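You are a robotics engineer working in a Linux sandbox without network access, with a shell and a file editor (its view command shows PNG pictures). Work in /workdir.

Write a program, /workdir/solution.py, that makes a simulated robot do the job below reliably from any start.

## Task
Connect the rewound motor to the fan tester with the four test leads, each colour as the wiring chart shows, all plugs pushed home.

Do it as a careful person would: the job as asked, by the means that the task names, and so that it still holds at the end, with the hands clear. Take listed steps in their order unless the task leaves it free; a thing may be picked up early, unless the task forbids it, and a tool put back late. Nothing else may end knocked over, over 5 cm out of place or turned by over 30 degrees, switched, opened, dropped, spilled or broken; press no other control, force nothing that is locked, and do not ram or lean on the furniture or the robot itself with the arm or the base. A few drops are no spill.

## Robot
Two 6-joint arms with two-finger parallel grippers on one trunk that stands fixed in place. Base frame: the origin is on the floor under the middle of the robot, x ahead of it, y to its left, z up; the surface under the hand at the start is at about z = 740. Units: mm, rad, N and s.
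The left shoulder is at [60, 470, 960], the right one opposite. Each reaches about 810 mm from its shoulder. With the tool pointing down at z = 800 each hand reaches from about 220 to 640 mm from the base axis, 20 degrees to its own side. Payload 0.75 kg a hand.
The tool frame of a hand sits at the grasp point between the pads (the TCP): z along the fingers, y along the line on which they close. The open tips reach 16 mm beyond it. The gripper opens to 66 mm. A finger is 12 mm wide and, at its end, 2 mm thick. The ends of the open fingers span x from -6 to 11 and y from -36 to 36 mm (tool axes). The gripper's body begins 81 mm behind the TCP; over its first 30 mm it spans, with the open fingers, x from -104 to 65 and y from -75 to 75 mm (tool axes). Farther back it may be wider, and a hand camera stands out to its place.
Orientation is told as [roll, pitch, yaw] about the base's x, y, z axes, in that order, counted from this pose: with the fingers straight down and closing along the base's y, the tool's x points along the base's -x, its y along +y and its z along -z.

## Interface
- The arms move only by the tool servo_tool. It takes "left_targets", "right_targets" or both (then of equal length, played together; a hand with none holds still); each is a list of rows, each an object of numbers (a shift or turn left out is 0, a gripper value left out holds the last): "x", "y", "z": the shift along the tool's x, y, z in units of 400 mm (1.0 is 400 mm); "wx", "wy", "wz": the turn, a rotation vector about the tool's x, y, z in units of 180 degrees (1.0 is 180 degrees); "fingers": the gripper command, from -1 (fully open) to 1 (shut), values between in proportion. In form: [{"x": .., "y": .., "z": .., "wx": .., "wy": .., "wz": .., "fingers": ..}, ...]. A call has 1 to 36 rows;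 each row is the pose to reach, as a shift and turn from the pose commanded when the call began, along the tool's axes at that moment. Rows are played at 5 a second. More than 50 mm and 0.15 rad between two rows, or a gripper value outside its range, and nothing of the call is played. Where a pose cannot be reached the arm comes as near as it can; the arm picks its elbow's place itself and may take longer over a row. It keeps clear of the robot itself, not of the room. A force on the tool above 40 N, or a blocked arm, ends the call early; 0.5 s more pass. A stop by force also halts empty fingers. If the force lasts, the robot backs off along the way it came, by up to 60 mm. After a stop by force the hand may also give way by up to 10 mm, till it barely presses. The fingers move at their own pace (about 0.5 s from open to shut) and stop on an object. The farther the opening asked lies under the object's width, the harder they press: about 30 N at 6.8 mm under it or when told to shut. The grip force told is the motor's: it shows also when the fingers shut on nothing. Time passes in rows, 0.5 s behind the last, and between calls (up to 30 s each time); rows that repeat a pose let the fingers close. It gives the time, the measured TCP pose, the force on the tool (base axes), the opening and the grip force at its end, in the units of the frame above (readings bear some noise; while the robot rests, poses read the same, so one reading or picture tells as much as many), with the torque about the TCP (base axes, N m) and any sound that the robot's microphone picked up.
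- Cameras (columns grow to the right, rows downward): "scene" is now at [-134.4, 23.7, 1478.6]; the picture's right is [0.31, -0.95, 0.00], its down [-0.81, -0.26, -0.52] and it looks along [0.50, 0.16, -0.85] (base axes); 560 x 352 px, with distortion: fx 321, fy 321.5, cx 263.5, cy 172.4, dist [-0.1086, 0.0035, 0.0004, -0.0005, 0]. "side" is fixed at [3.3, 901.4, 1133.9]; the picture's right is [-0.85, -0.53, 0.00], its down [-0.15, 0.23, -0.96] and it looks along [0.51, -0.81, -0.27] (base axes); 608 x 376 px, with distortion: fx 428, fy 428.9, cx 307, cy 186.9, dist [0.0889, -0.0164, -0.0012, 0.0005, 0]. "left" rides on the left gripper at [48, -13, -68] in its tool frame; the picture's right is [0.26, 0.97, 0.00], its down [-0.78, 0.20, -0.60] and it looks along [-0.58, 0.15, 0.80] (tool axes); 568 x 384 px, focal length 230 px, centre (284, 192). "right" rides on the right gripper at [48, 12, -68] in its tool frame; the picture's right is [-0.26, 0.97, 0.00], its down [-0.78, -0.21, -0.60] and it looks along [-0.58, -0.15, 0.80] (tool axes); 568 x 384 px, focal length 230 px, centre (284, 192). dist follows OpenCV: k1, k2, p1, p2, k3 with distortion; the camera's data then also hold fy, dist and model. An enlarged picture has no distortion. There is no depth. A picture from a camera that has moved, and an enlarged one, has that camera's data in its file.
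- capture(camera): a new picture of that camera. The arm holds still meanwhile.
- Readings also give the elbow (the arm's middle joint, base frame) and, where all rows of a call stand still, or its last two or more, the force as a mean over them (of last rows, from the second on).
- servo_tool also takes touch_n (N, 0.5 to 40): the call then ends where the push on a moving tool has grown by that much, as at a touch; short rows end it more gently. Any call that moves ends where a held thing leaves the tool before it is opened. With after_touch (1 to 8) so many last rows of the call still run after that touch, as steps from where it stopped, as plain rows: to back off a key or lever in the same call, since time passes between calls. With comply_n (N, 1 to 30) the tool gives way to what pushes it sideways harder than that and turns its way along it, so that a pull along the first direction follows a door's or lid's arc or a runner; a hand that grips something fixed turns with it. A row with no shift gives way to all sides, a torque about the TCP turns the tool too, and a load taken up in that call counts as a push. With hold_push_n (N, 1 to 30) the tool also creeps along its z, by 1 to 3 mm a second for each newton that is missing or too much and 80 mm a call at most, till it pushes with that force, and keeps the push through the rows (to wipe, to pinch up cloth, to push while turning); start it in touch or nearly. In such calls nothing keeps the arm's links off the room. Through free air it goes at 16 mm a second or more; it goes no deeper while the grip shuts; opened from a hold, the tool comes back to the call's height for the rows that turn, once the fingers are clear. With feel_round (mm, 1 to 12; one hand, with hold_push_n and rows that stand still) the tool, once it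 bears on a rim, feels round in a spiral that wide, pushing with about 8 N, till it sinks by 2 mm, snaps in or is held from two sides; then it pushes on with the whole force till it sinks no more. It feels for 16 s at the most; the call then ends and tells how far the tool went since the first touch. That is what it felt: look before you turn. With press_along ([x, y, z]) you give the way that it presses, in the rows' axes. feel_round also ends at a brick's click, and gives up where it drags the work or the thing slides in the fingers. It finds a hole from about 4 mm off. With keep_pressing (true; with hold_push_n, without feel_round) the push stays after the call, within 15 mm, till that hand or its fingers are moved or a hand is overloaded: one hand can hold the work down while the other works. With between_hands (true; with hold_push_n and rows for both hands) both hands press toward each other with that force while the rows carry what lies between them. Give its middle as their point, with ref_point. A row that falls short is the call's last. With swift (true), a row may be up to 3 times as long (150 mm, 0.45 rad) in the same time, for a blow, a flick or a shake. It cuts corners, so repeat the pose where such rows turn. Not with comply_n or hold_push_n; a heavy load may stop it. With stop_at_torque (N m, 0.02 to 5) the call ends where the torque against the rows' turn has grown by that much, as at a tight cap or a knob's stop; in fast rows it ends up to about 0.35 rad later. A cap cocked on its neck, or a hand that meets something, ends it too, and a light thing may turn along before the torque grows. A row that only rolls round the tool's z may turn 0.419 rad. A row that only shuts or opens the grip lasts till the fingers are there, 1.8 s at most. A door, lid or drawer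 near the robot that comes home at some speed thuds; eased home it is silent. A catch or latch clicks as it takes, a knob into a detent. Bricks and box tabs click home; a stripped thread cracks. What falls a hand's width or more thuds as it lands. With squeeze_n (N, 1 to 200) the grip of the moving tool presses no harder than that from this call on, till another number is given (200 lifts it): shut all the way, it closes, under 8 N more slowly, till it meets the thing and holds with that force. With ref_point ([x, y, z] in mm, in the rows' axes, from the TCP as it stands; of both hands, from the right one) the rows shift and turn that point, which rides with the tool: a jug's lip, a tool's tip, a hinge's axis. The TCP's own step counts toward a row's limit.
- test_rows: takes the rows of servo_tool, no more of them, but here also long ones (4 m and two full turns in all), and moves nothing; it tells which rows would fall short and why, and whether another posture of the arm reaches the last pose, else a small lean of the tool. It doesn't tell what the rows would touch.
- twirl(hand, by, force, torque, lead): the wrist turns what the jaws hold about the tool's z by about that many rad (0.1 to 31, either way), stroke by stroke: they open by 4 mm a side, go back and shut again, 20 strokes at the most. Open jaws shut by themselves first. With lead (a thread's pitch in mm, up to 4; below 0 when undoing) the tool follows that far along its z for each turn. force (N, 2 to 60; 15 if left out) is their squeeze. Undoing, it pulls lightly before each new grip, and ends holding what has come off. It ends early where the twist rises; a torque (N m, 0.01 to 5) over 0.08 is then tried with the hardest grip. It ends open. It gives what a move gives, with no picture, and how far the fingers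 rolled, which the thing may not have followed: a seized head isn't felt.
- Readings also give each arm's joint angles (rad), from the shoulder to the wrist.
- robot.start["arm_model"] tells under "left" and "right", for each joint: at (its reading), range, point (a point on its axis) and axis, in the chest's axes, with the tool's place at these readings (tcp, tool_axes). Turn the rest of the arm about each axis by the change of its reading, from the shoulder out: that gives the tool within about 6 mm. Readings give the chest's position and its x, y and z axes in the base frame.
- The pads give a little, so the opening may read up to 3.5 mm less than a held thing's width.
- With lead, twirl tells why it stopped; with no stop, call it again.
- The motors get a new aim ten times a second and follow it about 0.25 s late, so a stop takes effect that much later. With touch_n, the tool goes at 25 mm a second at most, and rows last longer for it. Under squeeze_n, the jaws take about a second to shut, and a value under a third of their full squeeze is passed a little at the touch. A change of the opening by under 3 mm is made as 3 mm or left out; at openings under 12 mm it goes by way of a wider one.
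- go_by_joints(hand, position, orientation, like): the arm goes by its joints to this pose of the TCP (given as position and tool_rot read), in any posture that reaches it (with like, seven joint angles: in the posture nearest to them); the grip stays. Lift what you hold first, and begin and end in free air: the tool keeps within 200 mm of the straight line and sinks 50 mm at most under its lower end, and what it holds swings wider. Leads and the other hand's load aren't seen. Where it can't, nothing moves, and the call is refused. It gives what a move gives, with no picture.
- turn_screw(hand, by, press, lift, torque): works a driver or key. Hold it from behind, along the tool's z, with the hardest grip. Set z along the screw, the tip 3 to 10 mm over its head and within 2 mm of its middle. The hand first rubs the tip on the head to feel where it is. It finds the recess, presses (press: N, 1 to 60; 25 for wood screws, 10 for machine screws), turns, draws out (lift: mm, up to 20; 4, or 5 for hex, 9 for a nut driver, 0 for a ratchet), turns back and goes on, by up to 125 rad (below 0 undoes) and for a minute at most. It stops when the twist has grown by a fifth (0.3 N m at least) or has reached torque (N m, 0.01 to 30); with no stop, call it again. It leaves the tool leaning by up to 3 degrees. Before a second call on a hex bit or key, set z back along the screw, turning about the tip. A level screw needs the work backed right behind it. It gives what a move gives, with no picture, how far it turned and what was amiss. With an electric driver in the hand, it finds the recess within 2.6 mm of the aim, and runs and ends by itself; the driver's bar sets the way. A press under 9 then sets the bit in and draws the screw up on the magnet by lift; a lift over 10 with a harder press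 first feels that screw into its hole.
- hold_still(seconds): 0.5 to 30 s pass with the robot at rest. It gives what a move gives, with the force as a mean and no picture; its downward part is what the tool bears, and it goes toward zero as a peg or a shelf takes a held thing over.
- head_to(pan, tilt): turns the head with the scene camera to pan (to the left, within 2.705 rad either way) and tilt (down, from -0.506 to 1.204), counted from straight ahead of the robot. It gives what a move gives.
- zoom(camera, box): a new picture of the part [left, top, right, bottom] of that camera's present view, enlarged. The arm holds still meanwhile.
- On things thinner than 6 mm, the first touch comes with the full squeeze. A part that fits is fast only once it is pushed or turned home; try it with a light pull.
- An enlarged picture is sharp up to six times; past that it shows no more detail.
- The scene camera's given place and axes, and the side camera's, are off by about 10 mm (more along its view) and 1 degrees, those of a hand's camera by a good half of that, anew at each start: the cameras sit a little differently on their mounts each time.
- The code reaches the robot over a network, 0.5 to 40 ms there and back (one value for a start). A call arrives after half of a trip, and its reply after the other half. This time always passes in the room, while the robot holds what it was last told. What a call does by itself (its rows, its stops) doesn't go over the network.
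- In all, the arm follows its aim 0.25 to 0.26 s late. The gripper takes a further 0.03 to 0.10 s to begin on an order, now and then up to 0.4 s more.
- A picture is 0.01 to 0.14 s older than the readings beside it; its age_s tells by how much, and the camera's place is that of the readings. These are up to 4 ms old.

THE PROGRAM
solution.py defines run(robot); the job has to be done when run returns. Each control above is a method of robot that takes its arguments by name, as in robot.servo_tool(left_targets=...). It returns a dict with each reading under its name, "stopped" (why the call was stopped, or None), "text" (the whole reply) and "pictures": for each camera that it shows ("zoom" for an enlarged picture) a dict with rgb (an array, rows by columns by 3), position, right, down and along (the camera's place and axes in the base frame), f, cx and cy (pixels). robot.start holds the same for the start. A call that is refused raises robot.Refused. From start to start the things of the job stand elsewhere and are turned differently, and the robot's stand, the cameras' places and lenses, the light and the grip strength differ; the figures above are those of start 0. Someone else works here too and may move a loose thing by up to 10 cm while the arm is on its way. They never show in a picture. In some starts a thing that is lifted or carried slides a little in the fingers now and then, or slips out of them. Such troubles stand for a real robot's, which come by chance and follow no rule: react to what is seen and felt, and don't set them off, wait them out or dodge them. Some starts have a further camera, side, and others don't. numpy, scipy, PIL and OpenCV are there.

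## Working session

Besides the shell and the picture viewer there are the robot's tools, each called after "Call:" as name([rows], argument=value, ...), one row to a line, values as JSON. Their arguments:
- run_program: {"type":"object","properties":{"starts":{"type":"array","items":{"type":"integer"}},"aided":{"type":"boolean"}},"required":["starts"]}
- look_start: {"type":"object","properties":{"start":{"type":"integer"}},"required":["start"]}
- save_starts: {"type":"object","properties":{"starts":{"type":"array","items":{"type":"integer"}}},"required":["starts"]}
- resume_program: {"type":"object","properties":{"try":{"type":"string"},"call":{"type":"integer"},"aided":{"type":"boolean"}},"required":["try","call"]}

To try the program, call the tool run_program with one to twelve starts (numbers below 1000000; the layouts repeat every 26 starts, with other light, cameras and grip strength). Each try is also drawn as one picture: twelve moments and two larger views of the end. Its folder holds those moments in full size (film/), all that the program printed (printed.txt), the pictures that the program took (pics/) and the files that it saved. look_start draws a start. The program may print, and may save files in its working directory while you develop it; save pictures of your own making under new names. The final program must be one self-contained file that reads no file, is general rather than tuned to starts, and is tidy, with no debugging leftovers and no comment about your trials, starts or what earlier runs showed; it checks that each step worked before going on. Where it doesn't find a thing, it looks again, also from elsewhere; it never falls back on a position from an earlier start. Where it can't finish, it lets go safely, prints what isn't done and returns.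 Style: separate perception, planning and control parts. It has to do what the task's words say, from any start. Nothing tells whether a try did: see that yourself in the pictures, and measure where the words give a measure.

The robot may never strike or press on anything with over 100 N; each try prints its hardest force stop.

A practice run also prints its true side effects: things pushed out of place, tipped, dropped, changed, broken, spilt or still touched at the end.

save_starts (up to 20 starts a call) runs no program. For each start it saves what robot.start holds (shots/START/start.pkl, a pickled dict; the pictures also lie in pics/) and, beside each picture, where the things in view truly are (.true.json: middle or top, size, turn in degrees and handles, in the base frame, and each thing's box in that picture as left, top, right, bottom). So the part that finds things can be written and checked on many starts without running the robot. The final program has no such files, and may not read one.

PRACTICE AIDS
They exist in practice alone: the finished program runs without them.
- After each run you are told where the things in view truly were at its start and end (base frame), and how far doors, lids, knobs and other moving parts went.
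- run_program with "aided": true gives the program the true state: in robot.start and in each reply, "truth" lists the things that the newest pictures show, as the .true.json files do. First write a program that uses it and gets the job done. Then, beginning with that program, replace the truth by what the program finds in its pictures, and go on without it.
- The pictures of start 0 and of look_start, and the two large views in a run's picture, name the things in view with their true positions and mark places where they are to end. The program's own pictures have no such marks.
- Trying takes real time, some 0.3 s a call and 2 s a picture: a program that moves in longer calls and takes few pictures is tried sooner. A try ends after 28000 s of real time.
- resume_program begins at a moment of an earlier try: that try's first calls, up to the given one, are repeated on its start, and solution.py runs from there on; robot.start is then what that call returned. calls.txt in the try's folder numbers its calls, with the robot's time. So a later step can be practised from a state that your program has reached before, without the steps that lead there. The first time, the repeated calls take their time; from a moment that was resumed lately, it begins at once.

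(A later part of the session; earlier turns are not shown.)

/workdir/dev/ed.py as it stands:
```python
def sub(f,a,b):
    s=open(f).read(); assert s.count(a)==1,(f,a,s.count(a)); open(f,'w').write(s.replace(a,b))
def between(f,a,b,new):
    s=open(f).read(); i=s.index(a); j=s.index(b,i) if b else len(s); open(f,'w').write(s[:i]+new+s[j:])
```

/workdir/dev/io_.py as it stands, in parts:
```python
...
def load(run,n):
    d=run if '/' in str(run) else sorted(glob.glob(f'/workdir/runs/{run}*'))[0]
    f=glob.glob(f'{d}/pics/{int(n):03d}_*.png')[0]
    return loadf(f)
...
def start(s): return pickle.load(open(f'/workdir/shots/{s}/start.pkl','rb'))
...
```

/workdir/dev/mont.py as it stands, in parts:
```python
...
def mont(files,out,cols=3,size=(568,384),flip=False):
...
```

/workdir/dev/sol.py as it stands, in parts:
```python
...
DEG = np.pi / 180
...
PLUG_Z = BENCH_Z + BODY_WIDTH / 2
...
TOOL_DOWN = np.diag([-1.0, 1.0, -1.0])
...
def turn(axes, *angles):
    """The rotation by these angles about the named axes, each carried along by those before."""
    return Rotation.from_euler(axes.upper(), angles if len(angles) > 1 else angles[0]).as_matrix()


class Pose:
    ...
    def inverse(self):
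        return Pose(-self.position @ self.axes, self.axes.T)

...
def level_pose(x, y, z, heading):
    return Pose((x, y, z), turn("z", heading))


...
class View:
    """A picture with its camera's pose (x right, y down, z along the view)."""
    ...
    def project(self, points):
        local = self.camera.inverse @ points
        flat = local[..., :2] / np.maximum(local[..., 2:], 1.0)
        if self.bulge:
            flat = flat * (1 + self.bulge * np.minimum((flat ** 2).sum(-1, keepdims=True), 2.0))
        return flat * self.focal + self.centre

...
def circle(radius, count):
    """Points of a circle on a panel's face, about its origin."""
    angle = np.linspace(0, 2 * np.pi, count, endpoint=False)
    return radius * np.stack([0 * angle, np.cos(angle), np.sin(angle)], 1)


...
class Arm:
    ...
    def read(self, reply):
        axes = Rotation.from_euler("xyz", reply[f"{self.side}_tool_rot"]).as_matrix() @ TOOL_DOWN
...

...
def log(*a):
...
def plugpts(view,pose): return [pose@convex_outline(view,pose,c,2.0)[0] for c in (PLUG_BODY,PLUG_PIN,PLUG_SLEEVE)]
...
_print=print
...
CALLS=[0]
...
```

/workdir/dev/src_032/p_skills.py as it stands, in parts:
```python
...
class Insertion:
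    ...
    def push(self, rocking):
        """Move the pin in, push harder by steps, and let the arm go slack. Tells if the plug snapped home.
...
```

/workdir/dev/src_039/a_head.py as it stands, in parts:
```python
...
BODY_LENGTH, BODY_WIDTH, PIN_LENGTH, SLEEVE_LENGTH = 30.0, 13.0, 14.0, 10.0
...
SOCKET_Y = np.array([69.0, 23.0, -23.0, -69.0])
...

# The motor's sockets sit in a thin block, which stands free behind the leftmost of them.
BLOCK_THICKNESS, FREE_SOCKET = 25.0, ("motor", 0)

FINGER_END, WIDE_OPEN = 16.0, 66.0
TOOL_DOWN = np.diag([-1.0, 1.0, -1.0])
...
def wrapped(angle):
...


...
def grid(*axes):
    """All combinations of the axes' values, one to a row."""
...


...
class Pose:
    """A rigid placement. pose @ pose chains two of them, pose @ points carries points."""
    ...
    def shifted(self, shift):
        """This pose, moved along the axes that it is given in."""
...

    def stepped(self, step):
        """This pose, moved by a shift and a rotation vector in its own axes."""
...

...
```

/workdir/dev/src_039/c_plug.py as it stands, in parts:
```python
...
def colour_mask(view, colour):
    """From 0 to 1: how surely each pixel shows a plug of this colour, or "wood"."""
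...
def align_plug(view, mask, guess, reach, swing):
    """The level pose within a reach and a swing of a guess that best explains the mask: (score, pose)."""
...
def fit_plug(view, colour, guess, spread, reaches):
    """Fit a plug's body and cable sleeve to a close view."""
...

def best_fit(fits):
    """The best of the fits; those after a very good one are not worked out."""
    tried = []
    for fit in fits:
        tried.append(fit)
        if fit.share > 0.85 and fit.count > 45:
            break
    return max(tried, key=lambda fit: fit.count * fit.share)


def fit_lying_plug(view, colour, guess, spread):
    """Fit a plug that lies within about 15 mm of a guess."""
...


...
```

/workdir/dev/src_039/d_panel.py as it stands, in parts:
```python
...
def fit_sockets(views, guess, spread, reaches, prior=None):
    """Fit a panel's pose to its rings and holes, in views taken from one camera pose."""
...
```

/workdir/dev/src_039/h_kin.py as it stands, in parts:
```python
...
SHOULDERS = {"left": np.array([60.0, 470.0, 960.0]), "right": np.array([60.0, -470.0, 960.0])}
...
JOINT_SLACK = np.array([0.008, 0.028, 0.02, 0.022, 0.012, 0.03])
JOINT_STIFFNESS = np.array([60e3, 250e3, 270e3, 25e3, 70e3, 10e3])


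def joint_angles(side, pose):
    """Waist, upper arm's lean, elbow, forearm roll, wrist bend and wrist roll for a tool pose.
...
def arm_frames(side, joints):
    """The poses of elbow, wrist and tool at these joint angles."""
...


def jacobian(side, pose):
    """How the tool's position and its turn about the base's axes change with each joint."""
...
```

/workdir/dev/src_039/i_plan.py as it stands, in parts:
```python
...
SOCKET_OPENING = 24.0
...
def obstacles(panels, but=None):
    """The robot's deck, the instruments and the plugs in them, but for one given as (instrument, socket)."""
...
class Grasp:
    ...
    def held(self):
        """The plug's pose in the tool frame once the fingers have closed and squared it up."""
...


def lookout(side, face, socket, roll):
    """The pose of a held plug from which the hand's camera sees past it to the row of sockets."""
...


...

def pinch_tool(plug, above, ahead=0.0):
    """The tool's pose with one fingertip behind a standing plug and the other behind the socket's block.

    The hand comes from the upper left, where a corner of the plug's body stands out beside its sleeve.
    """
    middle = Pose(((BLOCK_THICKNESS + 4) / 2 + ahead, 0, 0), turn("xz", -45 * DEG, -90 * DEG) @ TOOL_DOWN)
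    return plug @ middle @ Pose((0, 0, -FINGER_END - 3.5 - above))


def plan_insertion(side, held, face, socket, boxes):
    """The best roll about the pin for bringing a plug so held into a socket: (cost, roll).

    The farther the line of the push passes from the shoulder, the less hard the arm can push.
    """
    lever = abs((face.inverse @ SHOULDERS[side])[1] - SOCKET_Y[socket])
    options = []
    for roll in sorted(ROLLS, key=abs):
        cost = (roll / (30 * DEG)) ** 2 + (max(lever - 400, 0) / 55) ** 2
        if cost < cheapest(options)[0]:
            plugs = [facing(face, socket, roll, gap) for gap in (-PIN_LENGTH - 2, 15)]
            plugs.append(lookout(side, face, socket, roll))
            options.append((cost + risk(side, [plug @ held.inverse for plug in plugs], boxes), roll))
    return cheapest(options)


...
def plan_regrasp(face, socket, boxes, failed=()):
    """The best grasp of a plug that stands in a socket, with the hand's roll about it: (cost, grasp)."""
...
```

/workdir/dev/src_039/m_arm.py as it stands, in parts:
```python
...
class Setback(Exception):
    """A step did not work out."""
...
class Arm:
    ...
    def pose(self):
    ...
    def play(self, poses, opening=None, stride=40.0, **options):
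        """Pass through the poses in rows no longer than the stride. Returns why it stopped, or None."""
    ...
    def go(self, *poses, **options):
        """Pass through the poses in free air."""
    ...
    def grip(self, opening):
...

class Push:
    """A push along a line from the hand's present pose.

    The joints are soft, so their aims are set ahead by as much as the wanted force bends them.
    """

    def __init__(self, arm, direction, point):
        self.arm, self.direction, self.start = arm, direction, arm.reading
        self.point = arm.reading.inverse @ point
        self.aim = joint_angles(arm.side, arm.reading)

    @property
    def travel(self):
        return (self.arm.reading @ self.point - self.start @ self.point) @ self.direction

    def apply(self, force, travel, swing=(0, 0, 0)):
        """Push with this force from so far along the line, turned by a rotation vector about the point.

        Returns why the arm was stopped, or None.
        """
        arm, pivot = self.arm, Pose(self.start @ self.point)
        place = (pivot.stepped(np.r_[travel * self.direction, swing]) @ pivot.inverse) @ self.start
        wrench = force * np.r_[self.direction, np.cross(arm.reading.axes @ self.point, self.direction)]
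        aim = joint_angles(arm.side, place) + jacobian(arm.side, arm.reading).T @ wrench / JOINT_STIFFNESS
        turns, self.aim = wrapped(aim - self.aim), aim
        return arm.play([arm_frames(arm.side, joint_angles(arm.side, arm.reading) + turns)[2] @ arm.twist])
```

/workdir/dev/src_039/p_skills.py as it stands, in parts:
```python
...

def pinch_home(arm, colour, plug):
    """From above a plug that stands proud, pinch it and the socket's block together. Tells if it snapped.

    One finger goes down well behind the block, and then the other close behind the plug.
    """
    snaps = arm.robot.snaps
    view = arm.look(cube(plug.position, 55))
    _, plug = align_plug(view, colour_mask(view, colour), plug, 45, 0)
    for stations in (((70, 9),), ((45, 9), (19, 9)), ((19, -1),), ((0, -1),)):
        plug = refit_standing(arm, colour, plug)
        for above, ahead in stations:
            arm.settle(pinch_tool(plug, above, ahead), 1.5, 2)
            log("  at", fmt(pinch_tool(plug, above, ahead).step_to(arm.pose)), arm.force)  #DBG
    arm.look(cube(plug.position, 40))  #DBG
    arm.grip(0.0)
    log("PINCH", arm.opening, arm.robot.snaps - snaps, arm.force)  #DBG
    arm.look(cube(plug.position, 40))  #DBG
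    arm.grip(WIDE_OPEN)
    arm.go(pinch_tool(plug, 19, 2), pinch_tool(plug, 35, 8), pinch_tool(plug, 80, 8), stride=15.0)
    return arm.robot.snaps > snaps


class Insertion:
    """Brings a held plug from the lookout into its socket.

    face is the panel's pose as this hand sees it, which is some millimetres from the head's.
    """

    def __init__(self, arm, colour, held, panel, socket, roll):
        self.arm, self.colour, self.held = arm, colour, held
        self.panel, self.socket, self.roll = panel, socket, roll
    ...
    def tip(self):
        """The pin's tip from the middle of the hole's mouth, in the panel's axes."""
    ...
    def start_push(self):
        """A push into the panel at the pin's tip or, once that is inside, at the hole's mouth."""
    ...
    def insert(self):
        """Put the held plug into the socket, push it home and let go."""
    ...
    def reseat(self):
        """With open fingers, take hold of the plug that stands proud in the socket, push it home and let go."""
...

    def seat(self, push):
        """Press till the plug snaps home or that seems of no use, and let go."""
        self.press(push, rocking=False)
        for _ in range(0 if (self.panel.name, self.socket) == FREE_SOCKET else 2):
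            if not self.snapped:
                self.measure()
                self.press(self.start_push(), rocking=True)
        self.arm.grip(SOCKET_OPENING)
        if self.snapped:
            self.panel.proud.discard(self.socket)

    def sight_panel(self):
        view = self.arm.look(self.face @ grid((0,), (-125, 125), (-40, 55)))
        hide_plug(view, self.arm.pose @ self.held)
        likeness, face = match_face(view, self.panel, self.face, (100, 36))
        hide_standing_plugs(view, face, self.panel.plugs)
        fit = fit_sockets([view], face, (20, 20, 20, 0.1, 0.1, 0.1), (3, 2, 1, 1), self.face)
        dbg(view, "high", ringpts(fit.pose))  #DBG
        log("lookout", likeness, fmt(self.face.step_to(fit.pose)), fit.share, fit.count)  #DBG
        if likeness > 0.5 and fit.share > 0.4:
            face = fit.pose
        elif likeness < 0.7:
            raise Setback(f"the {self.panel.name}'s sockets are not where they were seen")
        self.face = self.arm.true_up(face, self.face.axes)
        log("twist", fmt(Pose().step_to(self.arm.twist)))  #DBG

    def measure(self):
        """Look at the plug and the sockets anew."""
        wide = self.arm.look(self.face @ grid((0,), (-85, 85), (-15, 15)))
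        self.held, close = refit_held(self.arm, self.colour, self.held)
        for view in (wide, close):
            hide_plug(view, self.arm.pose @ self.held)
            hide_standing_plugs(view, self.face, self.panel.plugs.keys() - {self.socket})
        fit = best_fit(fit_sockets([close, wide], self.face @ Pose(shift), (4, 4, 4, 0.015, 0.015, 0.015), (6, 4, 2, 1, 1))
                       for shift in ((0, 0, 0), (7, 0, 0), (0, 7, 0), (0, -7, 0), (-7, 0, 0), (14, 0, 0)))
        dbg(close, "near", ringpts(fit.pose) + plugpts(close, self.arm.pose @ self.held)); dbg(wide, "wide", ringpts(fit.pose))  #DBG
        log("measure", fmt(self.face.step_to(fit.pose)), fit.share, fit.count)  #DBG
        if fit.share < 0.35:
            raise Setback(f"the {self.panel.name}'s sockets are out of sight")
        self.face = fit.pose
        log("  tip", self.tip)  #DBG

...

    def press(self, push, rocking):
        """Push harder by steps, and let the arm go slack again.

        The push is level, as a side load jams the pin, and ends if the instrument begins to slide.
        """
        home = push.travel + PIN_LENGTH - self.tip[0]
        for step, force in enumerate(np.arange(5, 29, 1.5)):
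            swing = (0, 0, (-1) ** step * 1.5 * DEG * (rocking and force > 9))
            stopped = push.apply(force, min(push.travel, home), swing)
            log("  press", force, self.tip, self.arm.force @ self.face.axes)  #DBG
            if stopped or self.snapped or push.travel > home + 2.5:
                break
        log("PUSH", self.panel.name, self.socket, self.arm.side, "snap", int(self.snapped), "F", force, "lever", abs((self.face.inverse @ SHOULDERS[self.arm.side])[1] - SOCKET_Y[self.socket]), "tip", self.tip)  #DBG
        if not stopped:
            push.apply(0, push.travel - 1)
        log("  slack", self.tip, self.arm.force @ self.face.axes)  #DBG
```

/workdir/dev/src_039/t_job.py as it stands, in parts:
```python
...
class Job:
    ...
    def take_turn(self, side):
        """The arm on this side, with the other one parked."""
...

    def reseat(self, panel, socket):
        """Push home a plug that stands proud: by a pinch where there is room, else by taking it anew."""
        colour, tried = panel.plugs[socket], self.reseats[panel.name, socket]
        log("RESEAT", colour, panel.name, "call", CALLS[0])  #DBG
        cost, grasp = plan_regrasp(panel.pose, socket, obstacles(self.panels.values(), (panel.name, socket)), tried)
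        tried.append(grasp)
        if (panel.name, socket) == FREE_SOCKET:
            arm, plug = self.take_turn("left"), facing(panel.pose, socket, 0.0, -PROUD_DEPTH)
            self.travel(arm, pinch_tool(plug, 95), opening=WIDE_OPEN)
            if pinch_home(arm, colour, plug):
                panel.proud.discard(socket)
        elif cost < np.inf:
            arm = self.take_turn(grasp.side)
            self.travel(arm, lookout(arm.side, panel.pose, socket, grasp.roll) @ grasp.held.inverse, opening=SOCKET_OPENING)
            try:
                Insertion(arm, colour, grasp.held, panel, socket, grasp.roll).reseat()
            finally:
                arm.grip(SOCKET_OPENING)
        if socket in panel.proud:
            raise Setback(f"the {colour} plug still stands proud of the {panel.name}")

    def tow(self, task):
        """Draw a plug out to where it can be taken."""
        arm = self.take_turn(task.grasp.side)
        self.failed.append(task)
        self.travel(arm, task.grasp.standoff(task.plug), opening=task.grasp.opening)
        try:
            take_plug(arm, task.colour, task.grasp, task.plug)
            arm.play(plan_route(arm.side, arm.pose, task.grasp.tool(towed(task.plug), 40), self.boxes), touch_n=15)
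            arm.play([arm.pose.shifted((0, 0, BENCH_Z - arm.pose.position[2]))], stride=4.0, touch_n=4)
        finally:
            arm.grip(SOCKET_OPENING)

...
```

```bash
cd /workdir/dev; diff -r src src_039 && echo same; cat t6.py; cat io_.py; cat mont.py; python3 summ.py 033 | cut -c1-230
```

```text
same
import sys; sys.path.insert(0,'/workdir')
from t4 import *
for s in range(20):
    P,L=layout(s); t0=time.time(); o=[]
    for c in COLOURS:
        for n,k in zip(('motor','tester'),W[c]):
            pl=[p for p in L[c] if (p.position[1]>100)==(n=='motor')]
            if n not in P or not pl: o.append('?'); continue
            B=obstacles(P.values())
            cost,g=plan_connection(pl[0],P[n].pose,k,B)
            if cost==np.inf: o.append(f'NONE{c[:3]}{pl[0].position[:2]}h{pl[0].heading/DEG:.0f}'); continue
            ic,roll=plan_insertion(g.side,g.held,P[n].pose,k,B)
            legs=[(PARKING[g.side],g.standoff(pl[0])),(g.tool(pl[0],70),lookout(g.side,P[n].pose,k,roll)@g.held.inverse),(facing(P[n].pose,k,roll,-14)@g.held.inverse@Pose((0,0,-70)),PARKING[g.side])]
            rs=[plan_route(g.side,a,b,B) for a,b in legs]
            P[n].plugs[k]=c
            o.append(f'{g.side[0]}{cost:.1f}'+(f'[t{g.tilt/DEG:.0f} r{g.roll/DEG:.0f} s{g.skew/DEG:.0f} i{roll/DEG:.0f}]' if cost>4 else '')+'/'+','.join(f'{min(clearance(g.side,p,B) for p in r):.0f}' for r in rs))
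    print(s,*o,f'{time.time()-t0:.0f}s')
import json, cv2, glob, numpy as np, pickle
def load(run,n):
    d=run if '/' in str(run) else sorted(glob.glob(f'/workdir/runs/{run}*'))[0]
    f=glob.glob(f'{d}/pics/{int(n):03d}_*.png')[0]
    return loadf(f)
def loadf(f):
    p=json.load(open(f[:-4]+'.json'))
    for k in ['position','right','down','along','dist']:
        if k in p: p[k]=np.array(p[k],float)
    p['rgb']=cv2.imread(f)[:,:,::-1].copy()
    return p
def start(s): return pickle.load(open(f'/workdir/shots/{s}/start.pkl','rb'))
def things(s):
    th={}
    for f in glob.glob(f'/workdir/shots/{s}/pics/*.true.json'):
        for t in json.load(open(f))['things']: th[(t['name'],tuple(t['centre']))]=t
    return list(th.values())
def save(name,rgb,scale=1):
    if scale!=1: rgb=cv2.resize(rgb,None,fx=scale,fy=scale,interpolation=cv2.INTER_CUBIC)
    cv2.imwrite(f'/workdir/dev/v/{name}.png',rgb[:,:,::-1] if rgb.ndim==3 else rgb)
import sys, cv2, numpy as np, glob, os
def mont(files,out,cols=3,size=(568,384),flip=False):
    ims=[]
    for f in files:
        im=cv2.imread(f) if isinstance(f,str) else f
        if flip: im=im[::-1,::-1].copy()
        s=min(size[0]/im.shape[1],size[1]/im.shape[0])
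        if abs(s-1)>0.03 or s<1: im=cv2.resize(im,(int(im.shape[1]*s),int(im.shape[0]*s)),interpolation=cv2.INTER_AREA)
        c=np.zeros((size[1],size[0],3),np.uint8); c[:im.shape[0],:im.shape[1]]=im[:size[1],:size[0]]
        if isinstance(f,str): cv2.putText(c,os.path.basename(f)[:-4],(3,size[1]-6),0,0.5,(0,255,255),1)
        ims.append(c)
    while len(ims)%cols: ims.append(np.zeros_like(ims[0]))
    cv2.imwrite(out,np.vstack([np.hstack(ims[i:i+cols]) for i in range(0,len(ims),cols)]))
if __name__=='__main__':
    run=sys.argv[1]; nums=sys.argv[2].split(',')
    d=glob.glob(f'/workdir/runs/{run}*')[0]
    files=[]
    for n in nums: files+=sorted(glob.glob(f'{d}/pics/{int(n):03d}_*.png'))
    cols=int(sys.argv[3]) if len(sys.argv)>3 else 3
    sc=float(sys.argv[4]) if len(sys.argv)>4 else 1
    mont(files,'/workdir/dev/v/m.png',cols,(int(568*sc),int(384*sc)))
== 033_start0
  yel/m l t20 r0 s0 @19 a1 i0 z0 p-1 e4(0.0 -0.7)>(8.3 -0.8 -0.4) SNAP F10 L330 d14
  yel/t l t25 r20 s15 @68 a2 <<Setback: the yellow plug is held by too little of it.>>
  yel/t l t25 r0 s0 @96 a-1 <<Setback: the fingers did not close on the yellow plug alone.>>
  yel/t l t30 r0 s0 @118 <<Setback: the yellow plug is not where it was seen.>>
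  yel/t l t15 r0 s0 TOW @128 <<Setback: the yellow plug is not where it was seen.>>
  blu/m l t20 r-20 s0 @139 a1 i0 z-3 p0 e4(-0.5 0.8)>(5.7 -1.0 -0.2) SNAP F18 L284 d13
  blu/t l t25 r35 s-15 @192 a2 <<Setback: the fingers did not close on the blue plug alone.>>
  blu/t l t20 r40 s-15 @216 a8 a1 <<Setback: the fingers did not close on the blue plug alone.>>
  blu/t r t20 r25 s15 @246 a1 <<Setback: the blue plug does not sit well in the fingers.>>
  blu/t l t25 r0 s0 @273 a0 i-5 z1 p6 e2(-0.1 0.0)>(8.2 0.0 -0.5) SNAP F11 L279 d14
  red/t l t30 r15 s0 @318 a1 i-20 z-3 p11 e5(-0.1 -0.6)>(8.1 -0.8 -0.1) SNAP F14 L370 d15
  red/m l t20 r0 s0 @372 a1 i0 z1 p-1 e2(-0.4 0.4)>(6.1 -0.7 -0.9) NO F16 L194 d24
  RESEAT red motor call 421 PINCH 30.40 0 [7.5 6.  5.8] [STOP the force on the tool passed its  442] <<Setback: the red plug still stands proud of the motor.>>
  RESEAT red motor call 449 PINCH 65.60 0 [-5.1  8.6 15.2] <<Setback: the red plug still stands proud of the motor.>> <<Not done: the black lead is not plugged into the motor.>> <<Not done: the black lead is not plugged into the t
== 033_start1
  blu/m l t20 r-10 s0 @20 a0 i-5 z-0 p2 e3(0.7 0.2)>(7.8 -0.4 -0.3) SNAP F11 L405 d13
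  blu/t r t25 r15 s0 @72 a2 i0 z-3 p7 e3(-0.4 -0.4)>(7.3 -0.0 -0.4) SNAP F14 L454 d14
  red/t r t25 r5 s0 @121 a1 i0 z-1 p5 e6(-0.3 -0.2)>(8.0 -0.1 -0.1) SNAP F12 L368 d14
  red/m l t20 r-5 s0 @174 a1 i0 z1 p0 e4(-0.3 -0.3)>(8.1 -0.6 -1.0) SNAP F11 L315 d14
  bla/t l t25 r10 s0 @224 a0 i0 z1 p4 e3(0.2 0.7)>(3.2 -0.4 -0.9) NO F16 L435 d17 NO F11 L425 d16 SNAP F11 L421 d16
  bla/m l t20 r0 s0 @291 a3 i0 z-1 p0 e4(0.1 0.6)>(6.9 -0.1 -0.5) SNAP F16 L357 d14
  yel/t r t25 r-10 s0 @341 a0 i0 z-0 p6 e8(0.3 0.6)>(6.2 -0.4 -0.3) SNAP F17 L437 d16
  yel/m l t25 r-5 s0 @400 a2 i-20 z-1 p4 e4(0.7 0.6)>(6.7 -1.1 0.5) SNAP F10 L448 d12 <<All eight plugs are home, as the wiring chart shows.>>
== 033_start2
  blu/m l t20 r-15 s-15 @18 a7 a1 i0 z-3 p0 e2(-0.0 0.2)>(7.6 -0.3 0.8) SNAP F16 L252 d14
  blu/t r t25 r25 s15 @78 a2 i5 z-5 p7 e2(-0.3 -0.5)>(7.2 0.2 0.7) SNAP F14 L459 d14
  bla/t l t25 r0 s0 @127 a5 a0 i0 z0 p4 e3(0.5 0.1)>(8.4 0.5 -0.4) SNAP F10 L444 d15
  bla/m l t20 r0 s0 @185 a1 i0 z-1 p0 e2(-0.7 -0.5)>(8.6 0.1 -0.0) SNAP F12 L205 d15
  red/m l t20 r0 s0 @233 a1 i5 z-0 p1 e2(-0.6 -0.2)>(8.3 0.1 0.3) SNAP F8 L161 d13
  red/t r t25 r0 s0 @280 a2 i0 z-0 p7 e4(0.3 -0.6)>(7.9 -0.1 0.9) SNAP F11 L368 d14
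  yel/m l t20 r10 s0 @330 a5 a2 i0 z-2 p1 e2(0.2 -0.4)>(9.1 0.6 -0.1) SNAP F11 L295 d16
  yel/t r t25 r0 s0 @386 a2 i0 z-0 p7 e6(-0.0 -0.1)>(8.0 -0.2 0.5) SNAP F14 L412 d15 <<All eight plugs are home, as the wiring chart shows.>>
== 033_start3
  bla/t l t30 r25 s0 @19 [STOP the force on the tool passed its  24] <<Setback: the left arm was stopped: stopped in row 7 (left hand): the force on the to>>
  bla/t l t25 r30 s0 @30 [STOP the force on the tool passed its  37] <<Setback: the left arm was stopped: stopped in row 2 (left hand): the force on the to>>
  bla/t r t0 r-30 s180 TOW @44 a-1 <<Setback: the fingers did not close on the black plug alone.>>
  bla/m l t20 r0 s0 @68 a2 i0 z-0 p3 e3(0.5 -0.5)>(8.2 0.1 -0.3) SNAP F17 L336 d19
  blu/t r t25 r10 s0 @122 a-0 i10 z-0 p4 e2(0.4 -0.4)>(8.0 0.6 -0.1) SNAP F11 L501 d13
  blu/m l t20 r-20 s-15 @171 a2 <<Setback: the blue plug is held by too little of it.>>
  blu/m l t20 r5 s0 @198 a-2 i0 z4 p10 e2(0.4 -0.5)>(7.0 0.4 0.2) SNAP F16 L365 d13
  red/t r t25 r0 s0 @246 a2 i0 z-1 p5 e1(0.6 -0.1)>(6.8 0.4 -0.2) SNAP F12 L409 d13
  red/m l t20 r0 s0 @294 a3 i0 z-1 p1 e4(0.5 -0.0)>(8.0 -0.3 -0.2) SNAP F14 L279 d15
  yel/m l t20 r0 s0 @346 a3 i0 z-0 p2 e2(0.5 0.1)>(7.3 0.1 0.1) SNAP F12 L411 d13
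  yel/t r t25 r-5 s0 @392 a2 i5 z-1 p4 e8(0.2 1.0)>(6.0 0.2 -0.3) SNAP F16 L454 d15 <<Setback: no loose plug was found within reach.>> <<Setback: no loose plug was found within reach.>> <<Setback: no loose plug was found within re
== 033_start4
  blu/m l t20 r-15 s-15 @19 a0 i0 z-1 p-1 e3(-0.5 0.2)>(7.6 0.1 0.3) SNAP F11 L289 d12
  blu/t r t35 r30 s15 @67 a2 <<Setback: the fingers did not close on the blue plug alone.>>
  blu/t r t30 r30 s15 @89 a2 <<Setback: the blue plug does not sit well in the fingers.>>
  blu/t l t25 r0 s0 @117 a1 i0 z2 p15 e4(0.4 -0.6)>(7.9 0.0 1.5) SNAP F11 L368 d15
  red/m l t20 r0 s0 @166 a6 a2 i0 z-1 p1 e2(0.4 -0.4)>(7.4 0.8 -0.6) NO F16 L213 d20
  RESEAT red motor call 223 PINCH 31.50 0 [10.4  6.5  3.5] <<Setback: the red plug still stands proud of the motor.>>
  RESEAT red motor call 250 PINCH 31.50 0 [10.5  6.5  7.6] <<Setback: the red plug still stands proud of the motor.>>
  RESEAT red motor call 277 PINCH 31.20 0 [8.7 5.1 5.8] <<Setback: the red plug still stands proud of the motor.>>
  red/t l t30 r5 s0 @306 a2 i-15 z-2 p12 e8(0.6 0.1)>(8.5 0.1 1.0) SNAP F11 L458 d15
  bla/m l t20 r-5 s0 @362 a0 i0 z-0 p1 <<Setback: the motor's sockets are out of sight.>>
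  bla/m l t20 r0 s0 @400 a4 i0 z-2 p1 e3(-0.3 0.1)>(6.5 1.0 -0.2) NO F14 L375 d17
  bla/t l t30 r5 s0 @453 a8 a3 a8 a2 <<Setback: the fingers did not get astride the black plug.>>
  bla/t l t25 r20 s-15 @504 a2 a1 a7 a4 i0 z-6 p6 e2(0.3 -0.1)>(8.6 0.2 0.4) SNAP F11 L315 d15
  yel/m l t20 r0 s0 @579 a2 i-5 z-0 p1 <<Setback: the motor's sockets are out of sight.>>
  yel/m l t20 r-10 s0 @615 a3 a3 i5 z0 p11 e7(0.6 -0.5)>(7.8 -0.1 1.0) SNAP F11 L460 d14 <<Setback: no loose plug was found within reach.>> <<Not done: the yellow lead is not plugged into the tester.>> <<Not done: the red lead is 
== 033_start5
  blu/t r t25 r20 s0 @19 a2 i0 z-3 p6 e2(-0.8 -0.3)>(8.1 0.3 -0.4) SNAP F11 L382 d15
  blu/m l t20 r0 s0 @67 a2 i0 z0 p-2 e3(-0.2 0.3)>(8.0 -0.2 0.2) SNAP F12 L331 d14
  red/t r t25 r0 s0 @117 a6 a2 a1 i0 z-1 p4 e9(-0.3 -0.3)>(6.0 0.1 -0.5) NO F17 L293 d23 <<Setback: the red plug does not sit well in the fingers.>>
  RESEAT red tester call 200 z0 p4 NO F17 L231 d20 SNAP F11 L224 d17
  red/m l t20 r0 s0 @242 a4 a6 a4 a1 i0 z0 p-1 e4(-0.2 -0.2)>(6.8 -0.5 -0.4) NO F16 L243 d25
  RESEAT red motor call 324 PINCH 31.30 0 [8.6 7.5 9. ] [STOP the force on the tool passed its  345] <<Setback: the red plug still stands proud of the motor.>>
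  RESEAT red motor call 352 PINCH 65.50 0 [-3.1 13.  12.6] <<Setback: the red plug still stands proud of the motor.>>
  RESEAT red motor call 380 PINCH 65.50 0 [-10.4  17.3  18.5] <<Setback: the red plug still stands proud of the motor.>>
  bla/t r t25 r0 s0 @408 a2 i0 z-1 p5 e4(-0.4 -0.9)>(6.8 0.3 -0.3) SNAP F14 L330 d16
  yel/m l t20 r0 s0 @461 a4 i-10 z-0 p-2 e6(-0.4 -0.4)>(6.1 -1.1 -0.0) [STOP the arm was blocked; the commande 507] NO F16 L519 d23 NO F14 L524 d18 NO F14 L527 d17
  RESEAT yellow motor call 535 z-2 p-0 <<Setback: the yellow plug does not sit well in the fingers.>>
  RESEAT yellow motor call 559 z-0 p10 [STOP the arm was blocked; the commande 580] NO F14 L533 d16 NO F14 L536 d21 NO F14 L537 d18 <<Setback: the yellow plug still stands proud of the motor.>>
  RESEAT yellow motor call 609 z4 p2 SNAP F12 L344 d14
  bla/m l t20 r0 s0 @642 a4 i0 z-1 p-1 e6(-0.2 -0.4)>(7.1 -0.3 0.1) NO F14 L443 d26 <<Setback: the motor's sockets are out of sight.>>
  RESEAT black motor call 700 z-1 p-1 SNAP F14 L399 d27
  yel/t r t25 r-10 s0 @745 a1 i0 z-1 p4 e2(-0.3 -0.2)>(7.7 0.6 -0.2) SNAP F12 L237 d15
  RESEAT red motor call 794 PINCH 30.90 0 [6.3 6.4 5.2] <<Setback: the red plug still stands proud of the motor.>>
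  RESEAT red motor call 822 PINCH 31.30 0 [ 3.  12.2  9.5] <<Setback: the red plug still stands proud of the motor.>> <<Not done: the red lead is not plugged into the motor.>>
```

View /workdir/start0/pics/000_scene.png

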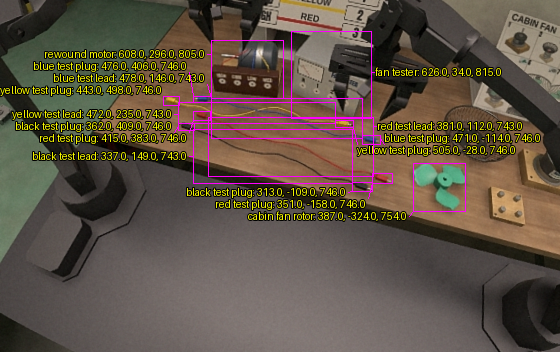

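```bash
cd /workdir/dev; cat > /tmp/e1.py <<'EOF'
import sys; sys.path.insert(0,'/workdir/dev')
from ed import *
sub('src/a_head.py','''# The motor's sockets sit in a thin block, which stands free behind the leftmost of them.
BLOCK_THICKNESS, FREE_SOCKET = 25.0, ("motor", 0)

''','')
sub('src/h_kin.py','''JOINT_STIFFNESS = np.array([60e3, 250e3, 270e3, 25e3, 70e3, 10e3])
''','''JOINT_FRICTION = np.array([0.003, 0.012, 0.007, 0.0055, 0.008, 0.0045])  # as the bend that it holds
JOINT_STIFFNESS = np.array([60e3, 250e3, 270e3, 25e3, 70e3, 10e3])  # N mm to a radian
''')
between('src/m_arm.py','class Push:',None,'''class Push:
    """A push along a line through a point, from the hand's present pose.

    The joints are soft, so their aims are set ahead by as much as the wanted force bends them,
    and by their friction where they turn back.
    """

    def __init__(self, arm, direction, point):
        self.arm, self.direction, self.start, self.aim = arm, direction, arm.reading, arm.reading
        self.point, self.roll = arm.reading.inverse @ point, 0.0
        self.joints = joint_angles(arm.side, arm.reading)
        self.lead = self.ways = self.ways_to(arm.reading.shifted(4 * direction))

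    @property
    def travel(self):
        return (self.arm.reading @ self.point - self.start @ self.point) @ self.direction

    def ways_to(self, place):
        return np.sign(wrapped(joint_angles(self.arm.side, place) - self.joints))

    def apply(self, force, travel, roll=None):
        """Push with this force from so far along the line, and so far rolled about it.

        Returns why the arm was stopped, or None.
        """
        arm, pivot, roll = self.arm, Pose(self.start @ self.point), self.roll if roll is None else roll
        place = pivot.stepped(np.r_[travel * self.direction, roll * self.direction]) @ pivot.inverse @ self.start
        if roll != self.roll:
            self.ways = self.ways_to(place)
        self.joints, self.roll = joint_angles(arm.side, place), roll
        wrench = force * np.r_[self.direction, np.cross(place.axes @ self.point, self.direction)]
        ahead = jacobian(arm.side, place).T @ wrench / JOINT_STIFFNESS + JOINT_FRICTION * (self.ways - self.lead)
        aim = arm_frames(arm.side, self.joints + ahead)[2]
        step, self.aim = self.aim.inverse @ aim, aim
        return arm.play([arm.reading @ step @ arm.twist])
''')
between('src/p_skills.py','def pinch_home','class Insertion:','')
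between('src/p_skills.py','    def seat(self, push):','    def sight_panel','''    def seat(self, push):
        """Press till the plug snaps home or that seems of no use, and let go."""
        self.press(push)
        if not self.snapped:
            self.measure()
            self.press(self.start_push())
        self.arm.grip(SOCKET_OPENING)
        if self.snapped:
            self.panel.proud.discard(self.socket)

''')
between('src/p_skills.py','    def press(self, push, rocking):',None,'''    def press(self, push):
        """Push harder by steps while rolling the plug to and fro, and let the arm go slack again.

        The rolling frees the pin of its friction, so that less force is needed than would slide the
        instrument. The push ends if that begins to slide all the same.
        """
        home = push.travel + np.clip(PIN_LENGTH - self.tip[0], 5, PIN_LENGTH)
        for stroke, force in enumerate(np.arange(4, 18, 0.5)):
            stopped = push.apply(force, min(push.travel, home), -(-1) ** stroke * WRIGGLE)
            log("  press", force, self.tip, self.arm.force @ self.face.axes)  #DBG
            if stopped or self.snapped or push.travel > home + 3:
                break
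        log("PUSH", self.panel.name, self.socket, self.arm.side, "snap", int(self.snapped), "F", force, "lever", abs((self.face.inverse @ SHOULDERS[self.arm.side])[1] - SOCKET_Y[self.socket]), "tip", self.tip)  #DBG
        if not stopped:
            if not self.snapped:
                push.apply(4, min(push.travel, home), 0.0)
            push.apply(0, push.travel - 1)
        log("  slack", self.tip, self.arm.force @ self.face.axes)  #DBG
''')
sub('src/p_skills.py','''        fit = best_fit(fit_sockets([close, wide], self.face @ Pose(shift), (4, 4, 4, 0.015, 0.015, 0.015), (6, 4, 2, 1, 1))
                       for shift in ((0, 0, 0), (7, 0, 0), (0, 7, 0), (0, -7, 0), (-7, 0, 0), (14, 0, 0)))
''','''        shifts = sorted(grid(*[(0, 7, -7, 14, -14)] * 2, (0,)), key=np.linalg.norm)
        fit = best_fit((fit_sockets([close, wide], self.face @ Pose(shift), (4, 4, 4, 0.015, 0.015, 0.015),
                                    (6, 4, 2, 1, 1)) for shift in shifts), 0.6)
''')
sub('src/c_plug.py','''def best_fit(fits):
    """The best of the fits; those after a very good one are not worked out."""
    tried = []
    for fit in fits:
        tried.append(fit)
        if fit.share > 0.85 and fit.count > 45:
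''','''def best_fit(fits, enough=0.85):
    """The best of the fits; those after one that is good enough are not worked out."""
    tried = []
    for fit in fits:
        tried.append(fit)
        if fit.share > enough and fit.count > 45:
''')
between('src/i_plan.py','def pinch_tool','def plan_insertion','')
between('src/t_job.py','    def reseat(self, panel, socket):','    def tow(self','''    def reseat(self, panel, socket):
        """Take a plug that stands proud anew, and push it home."""
        colour, tried = panel.plugs[socket], self.reseats[panel.name, socket]
        log("RESEAT", colour, panel.name, "call", CALLS[0])  #DBG
        cost, grasp = plan_regrasp(panel.pose, socket, obstacles(self.panels.values(), (panel.name, socket)), tried)
        tried.append(grasp)
        if cost < np.inf:
            arm = self.take_turn(grasp.side)
            goal = lookout(arm.side, panel.pose, socket, grasp.roll) @ grasp.held.inverse
            self.travel(arm, goal, opening=SOCKET_OPENING)
            try:
                Insertion(arm, colour, grasp.held, panel, socket, grasp.roll).reseat()
            finally:
                arm.grip(SOCKET_OPENING)
        if socket in panel.proud:
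            raise Setback(f"the {colour} plug still stands proud of the {panel.name}")

''')
EOF
python3 /tmp/e1.py; grep -h "^measure" ../runs/033_start*/log.txt | awk '{print $(NF-1)}' | sort -n | awk '{a[int($1*10)]++} END{for(k=0;k<=10;k++) print k/10, a[k]}'; grep -n "d01[5-9]_\|d02[0-4]_" -B1 ../runs/033_start0/log.txt | cut -c1-200 | head -50; cat t11.py
```

```text
0 
0.1 3
0.2 
0.3 
0.4 1
0.5 2
0.6 2
0.7 5
0.8 17
0.9 78
1 10
71-refit [485.8 -35.6 744.5] [-102.6   -0.6   -1.2] 1.00 158
72:      d015_plug
73-refit [486.1 -37.  744.5] [-101.3   -0.5    0.4] 0.86 118
74:      d016_plug
--
89-refit [443.7  10.7 763.9] [-30.5   4.5  -0. ] 0.50 82
90:      d018_plug
--
92-refit [439.6   9.5 767.1] [-32.   -0.7  -0. ] 0.58 100
93:      d019_plug
--
95-refit [430.1  14.8 763.5] [-31.6   2.7   0.2] 0.50 77
96:      d020_plug
97-refit [433.5  11.7 759.3] [-31.7  -0.9  -0.2] 0.37 46
98:      d021_plug
--
111-refit [457.1   1.5 743.4] [-32.4   0.5   0.6] 0.40 63
112:      d022_plug
--
123-refit [458.    3.1 740.5] [-32.1  -0.    0.6] 0.41 65
124:      d023_plug
--
134-refit [477.6 415.6 746.9] [101.1  -0.6  -0.5] 1.00 172
135:      d024_plug
exec(open('sol.py').read())
from io_ import *
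np.set_printoptions(precision=2)
v=View(loadf('/workdir/runs/033_start4/pics/022_zoom.png')); w=wood_colour(v); _print(w)
for pt in [(296,-56),(296,-50),(296,-44),(291,-50),(301,-50),(287,-50)]:
    c=v.warp(blurred(v.rgb,0.8),np.array([[*pt,PLUG_Z+4.]]))[0]; l=np.log(c+4)-np.log(w); _print(pt,c,l[0]-l[1],l[2]-l[1],l[1])
# scores of true plugs in all start pictures (scene), hand pictures too
for s in range(20):
    out=[]
    for cam in ('scene','left','right'):
        f=f'/workdir/shots/{s}/pics/000_{cam}.png'
        if not glob.glob(f): continue
        v=View(loadf(f))
        for t in json.load(open(f[:-4]+'.true.json'))['things']:
            if 'test plug' in t['name']:
                col=t['name'].split()[0]; b=t['box']; 
                if min(b[0],b[1])<3 or b[2]>v.size[0]-3 or b[3]>v.size[1]-3: continue
                crop=colour_mask(v,col)[max(int(b[1])-1,0):int(b[3])+2,max(int(b[0])-1,0):int(b[2])+2]
                area=crop.sum()/v.scale_at(np.array(t['centre'],float))**2
                out.append(f"{cam[0]}{col[:3]}{area:.0f}")
    _print(s,*out)
```

```bash
cd /workdir/dev; python3 -c "
from mont import *
fs=sorted(glob.glob('/workdir/runs/033_start0/d01[6-9]_*.jpg')+glob.glob('/workdir/runs/033_start0/d02[0-4]_*.jpg'))
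mont(fs,'v/m.png',3,(480,325))"; sed -n 95,135p ../runs/033_start0/calls.txt | cut -c1-110
```

```text
95 137.2 s zoom
96 137.2 s zoom
97 146.1 s servo_tool
98 149.4 s servo_tool
99 149.4 s zoom
100 149.5 s zoom
101 151.0 s servo_tool
102 151.0 s zoom
103 152.1 s servo_tool
104 152.8 s servo_tool
105 153.6 s servo_tool
106 153.6 s zoom
107 154.7 s servo_tool
108 156.4 s servo_tool
109 156.4 s zoom
110 158.1 s servo_tool
111 159.6 s servo_tool
112 161.1 s servo_tool
113 168.9 s servo_tool
114 173.0 s servo_tool
115 173.0 s zoom
116 173.9 s zoom
117 174.7 s zoom
118 174.8 s zoom
119 183.7 s servo_tool
120 187.0 s servo_tool
121 187.0 s zoom
122 187.1 s zoom
123 195.0 s servo_tool
124 198.5 s servo_tool
125 198.5 s zoom
126 199.3 s zoom
127 200.1 s zoom
128 200.1 s zoom
129 209.0 s servo_tool
130 211.9 s servo_tool
131 211.9 s zoom
132 212.0 s zoom
133 213.5 s servo_tool
134 221.2 s servo_tool
135 223.9 s servo_tool
```

View /workdir/dev/v/m.png

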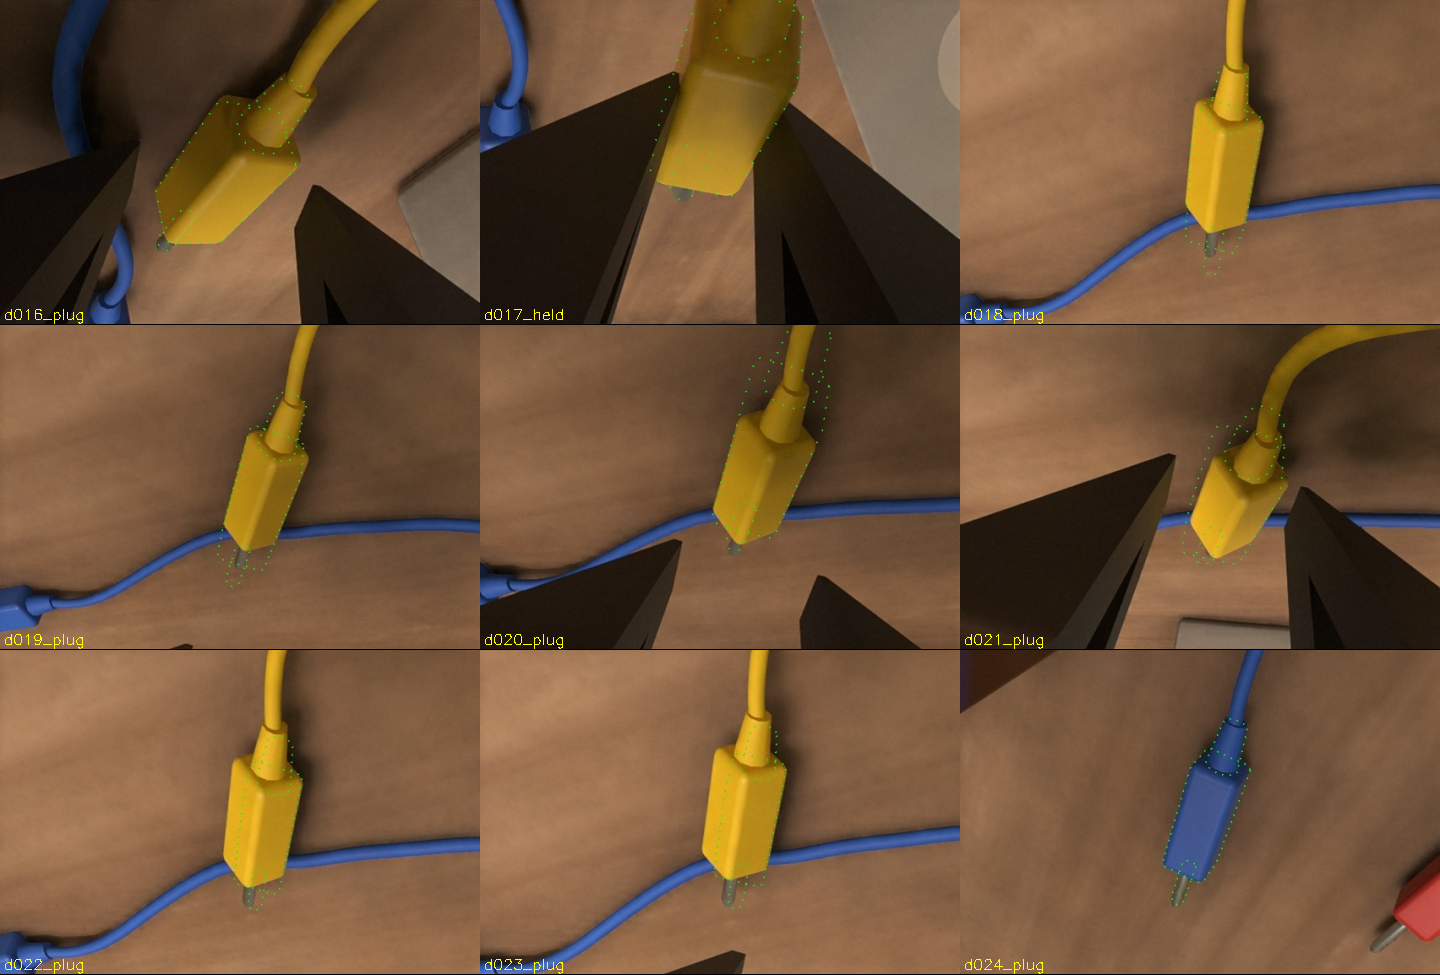

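```bash
cd /workdir/dev; cat > /tmp/e2.py <<'EOF'
import sys; sys.path.insert(0,'/workdir/dev')
from ed import *
between('src/c_plug.py','def fit_lying_plug','def lies_reversed','''def fit_lying_plug(view, colour, guess, spread):
    """Fit a plug that lies within about 15 mm of a guess. It may be propped up or rolled by a cord."""
    _, aligned = align_plug(view, colour_mask(view, colour), guess, 15, 12)
    shifted = [(aligned @ Pose(shift), spread) for shift in grid((0, -5, 5), (0, -4, 4), (0,))]
    propped = [(aligned @ Pose(axes=turn("yx", pitch, roll)), np.maximum(spread, (0, 0, 0, 0.3, 0.1, 0)))
               for pitch, roll in grid((0, -0.2, 0.2), (0, -0.4, 0.4, 0.78))]
    starts = shifted[:1] + [(guess, spread)] + shifted[1:] + propped
    return best_fit(fit_plug(view, colour, *start, (4, 2, 1, 1)) for start in starts)


''')
EOF
python3 /tmp/e2.py; ./build.sh; cat > t12.py <<'EOF'
exec(open('sol.py').read())
from io_ import *
from mont import mont
import time
ims=[]
for n,op in ((100,23),(102,23),(106,23),(109,23),(122,23),(132,23)):
    p=load('033_start0',n); cam=View(p).camera
    st=start(0); a=Pose(st['left_position'],Rotation.from_euler('xyz',st['left_tool_rot']).as_matrix()@TOOL_DOWN); m=a.inverse@View(st['pictures']['left']).camera
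    v=View(p,None,cam@m.inverse,op)
    g=level_pose(452,4,PLUG_Z+3,-32*DEG)
    t0=time.time(); f=fit_lying_plug(v,'yellow',g,(10,10,8,.05,.05,.2))
    _print(n,f.pose.position,Rotation.from_matrix(f.pose.axes).as_euler('ZYX')/DEG,round(f.share,2),f.count,round(time.time()-t0,1))
    im=v.rgb.astype(np.uint8).copy()
    for pts in plugpts(v,f.pose):
        for q in v.project(pts): cv2.circle(im,(int(q[0]),int(q[1])),1,(0,255,0),-1)
    ims.append(im[:,:,::-1].copy())
mont(ims,'v/m.png',3,(480,325))
EOF
python3 t12.py
```

```text
Traceback (most recent call last):
  File "/workdir/dev/t12.py", line 7, in <module>
    p=load('033_start0',n); cam=View(p).camera
  File "/workdir/dev/io_.py", line 4, in load
    f=glob.glob(f'{d}/pics/{int(n):03d}_*.png')[0]
      ~~~~~~~~~~~~~~~~~~~~~~~~~~~~~~~~~~~~~~~~~^^^
IndexError: list index out of range
```

View /workdir/dev/v/m.png

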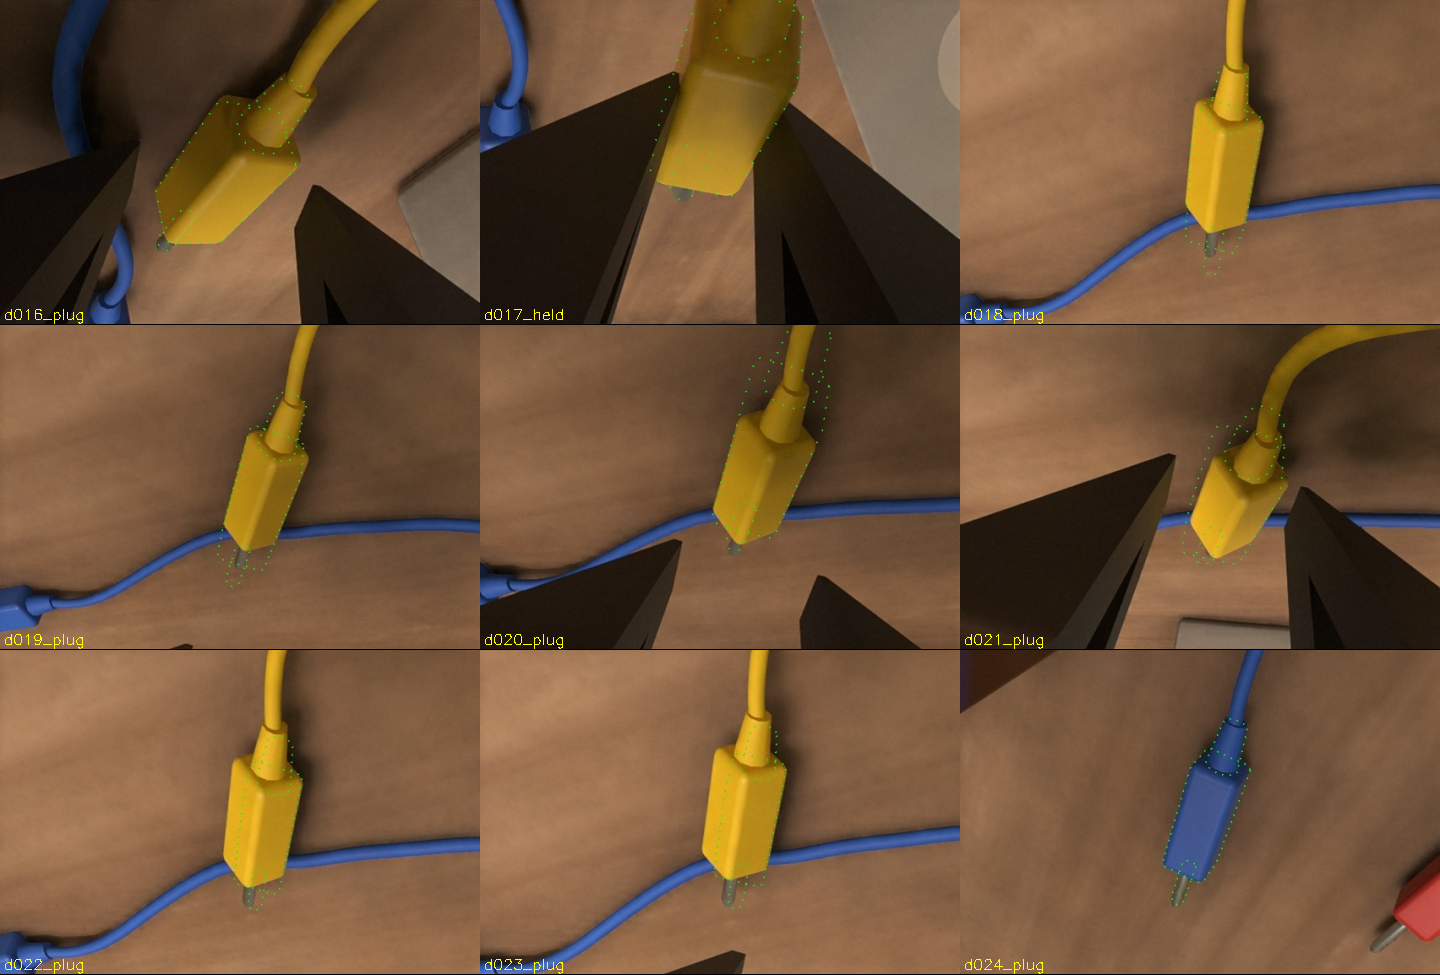

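```bash
cd /workdir/dev; ls ../runs/033_start0/pics/*.png | sed 's/.*\///' | awk -F_ '$1>=90 && $1<=160' | tr '\n' ' '
```

```text
092_zoom.png 095_zoom.png 099_zoom.png 110_zoom.png 111_zoom.png 112_zoom.png 113_zoom.png 117_zoom.png 118_zoom.png 120_zoom.png 124_zoom.png 128_zoom.png 135_zoom.png 136_zoom.png 137_zoom.png 138_zoom.png 142_zoom.png 143_zoom.png 147_zoom.png 148_zoom.png 149_zoom.png 150_zoom.png 154_zoom.png 155_zoom.png 160_zoom.png 
```

```bash
cd /workdir/dev; sed -i 's/((100,23),(102,23),(106,23),(109,23),(122,23),(132,23))/((118,23),(120,23),(124,23),(128,23),(143,23),(155,23))/' t12.py; python3 t12.py
```

```text
118 [453.9   6.7 745.8] [-29.4  -2.3 -38.2] 1.0 172 0.3
120 [451.8   6.9 747.4] [-30.   -2.8 -35.8] 0.99 171 0.2
124 [451.9   7.  749. ] [-30.1  -2.3 -37.7] 1.0 149 0.4
128 [451.9   7.3 750.2] [-30.   -1.7 -39.3] 1.0 119 0.2
143 [454.6   5.1 746.5] [-29.9  -2.1 -40.7] 1.0 163 0.2
155 [456.4   8.1 744.6] [-29.9  -2.2 -38.7] 1.0 164 0.5
```

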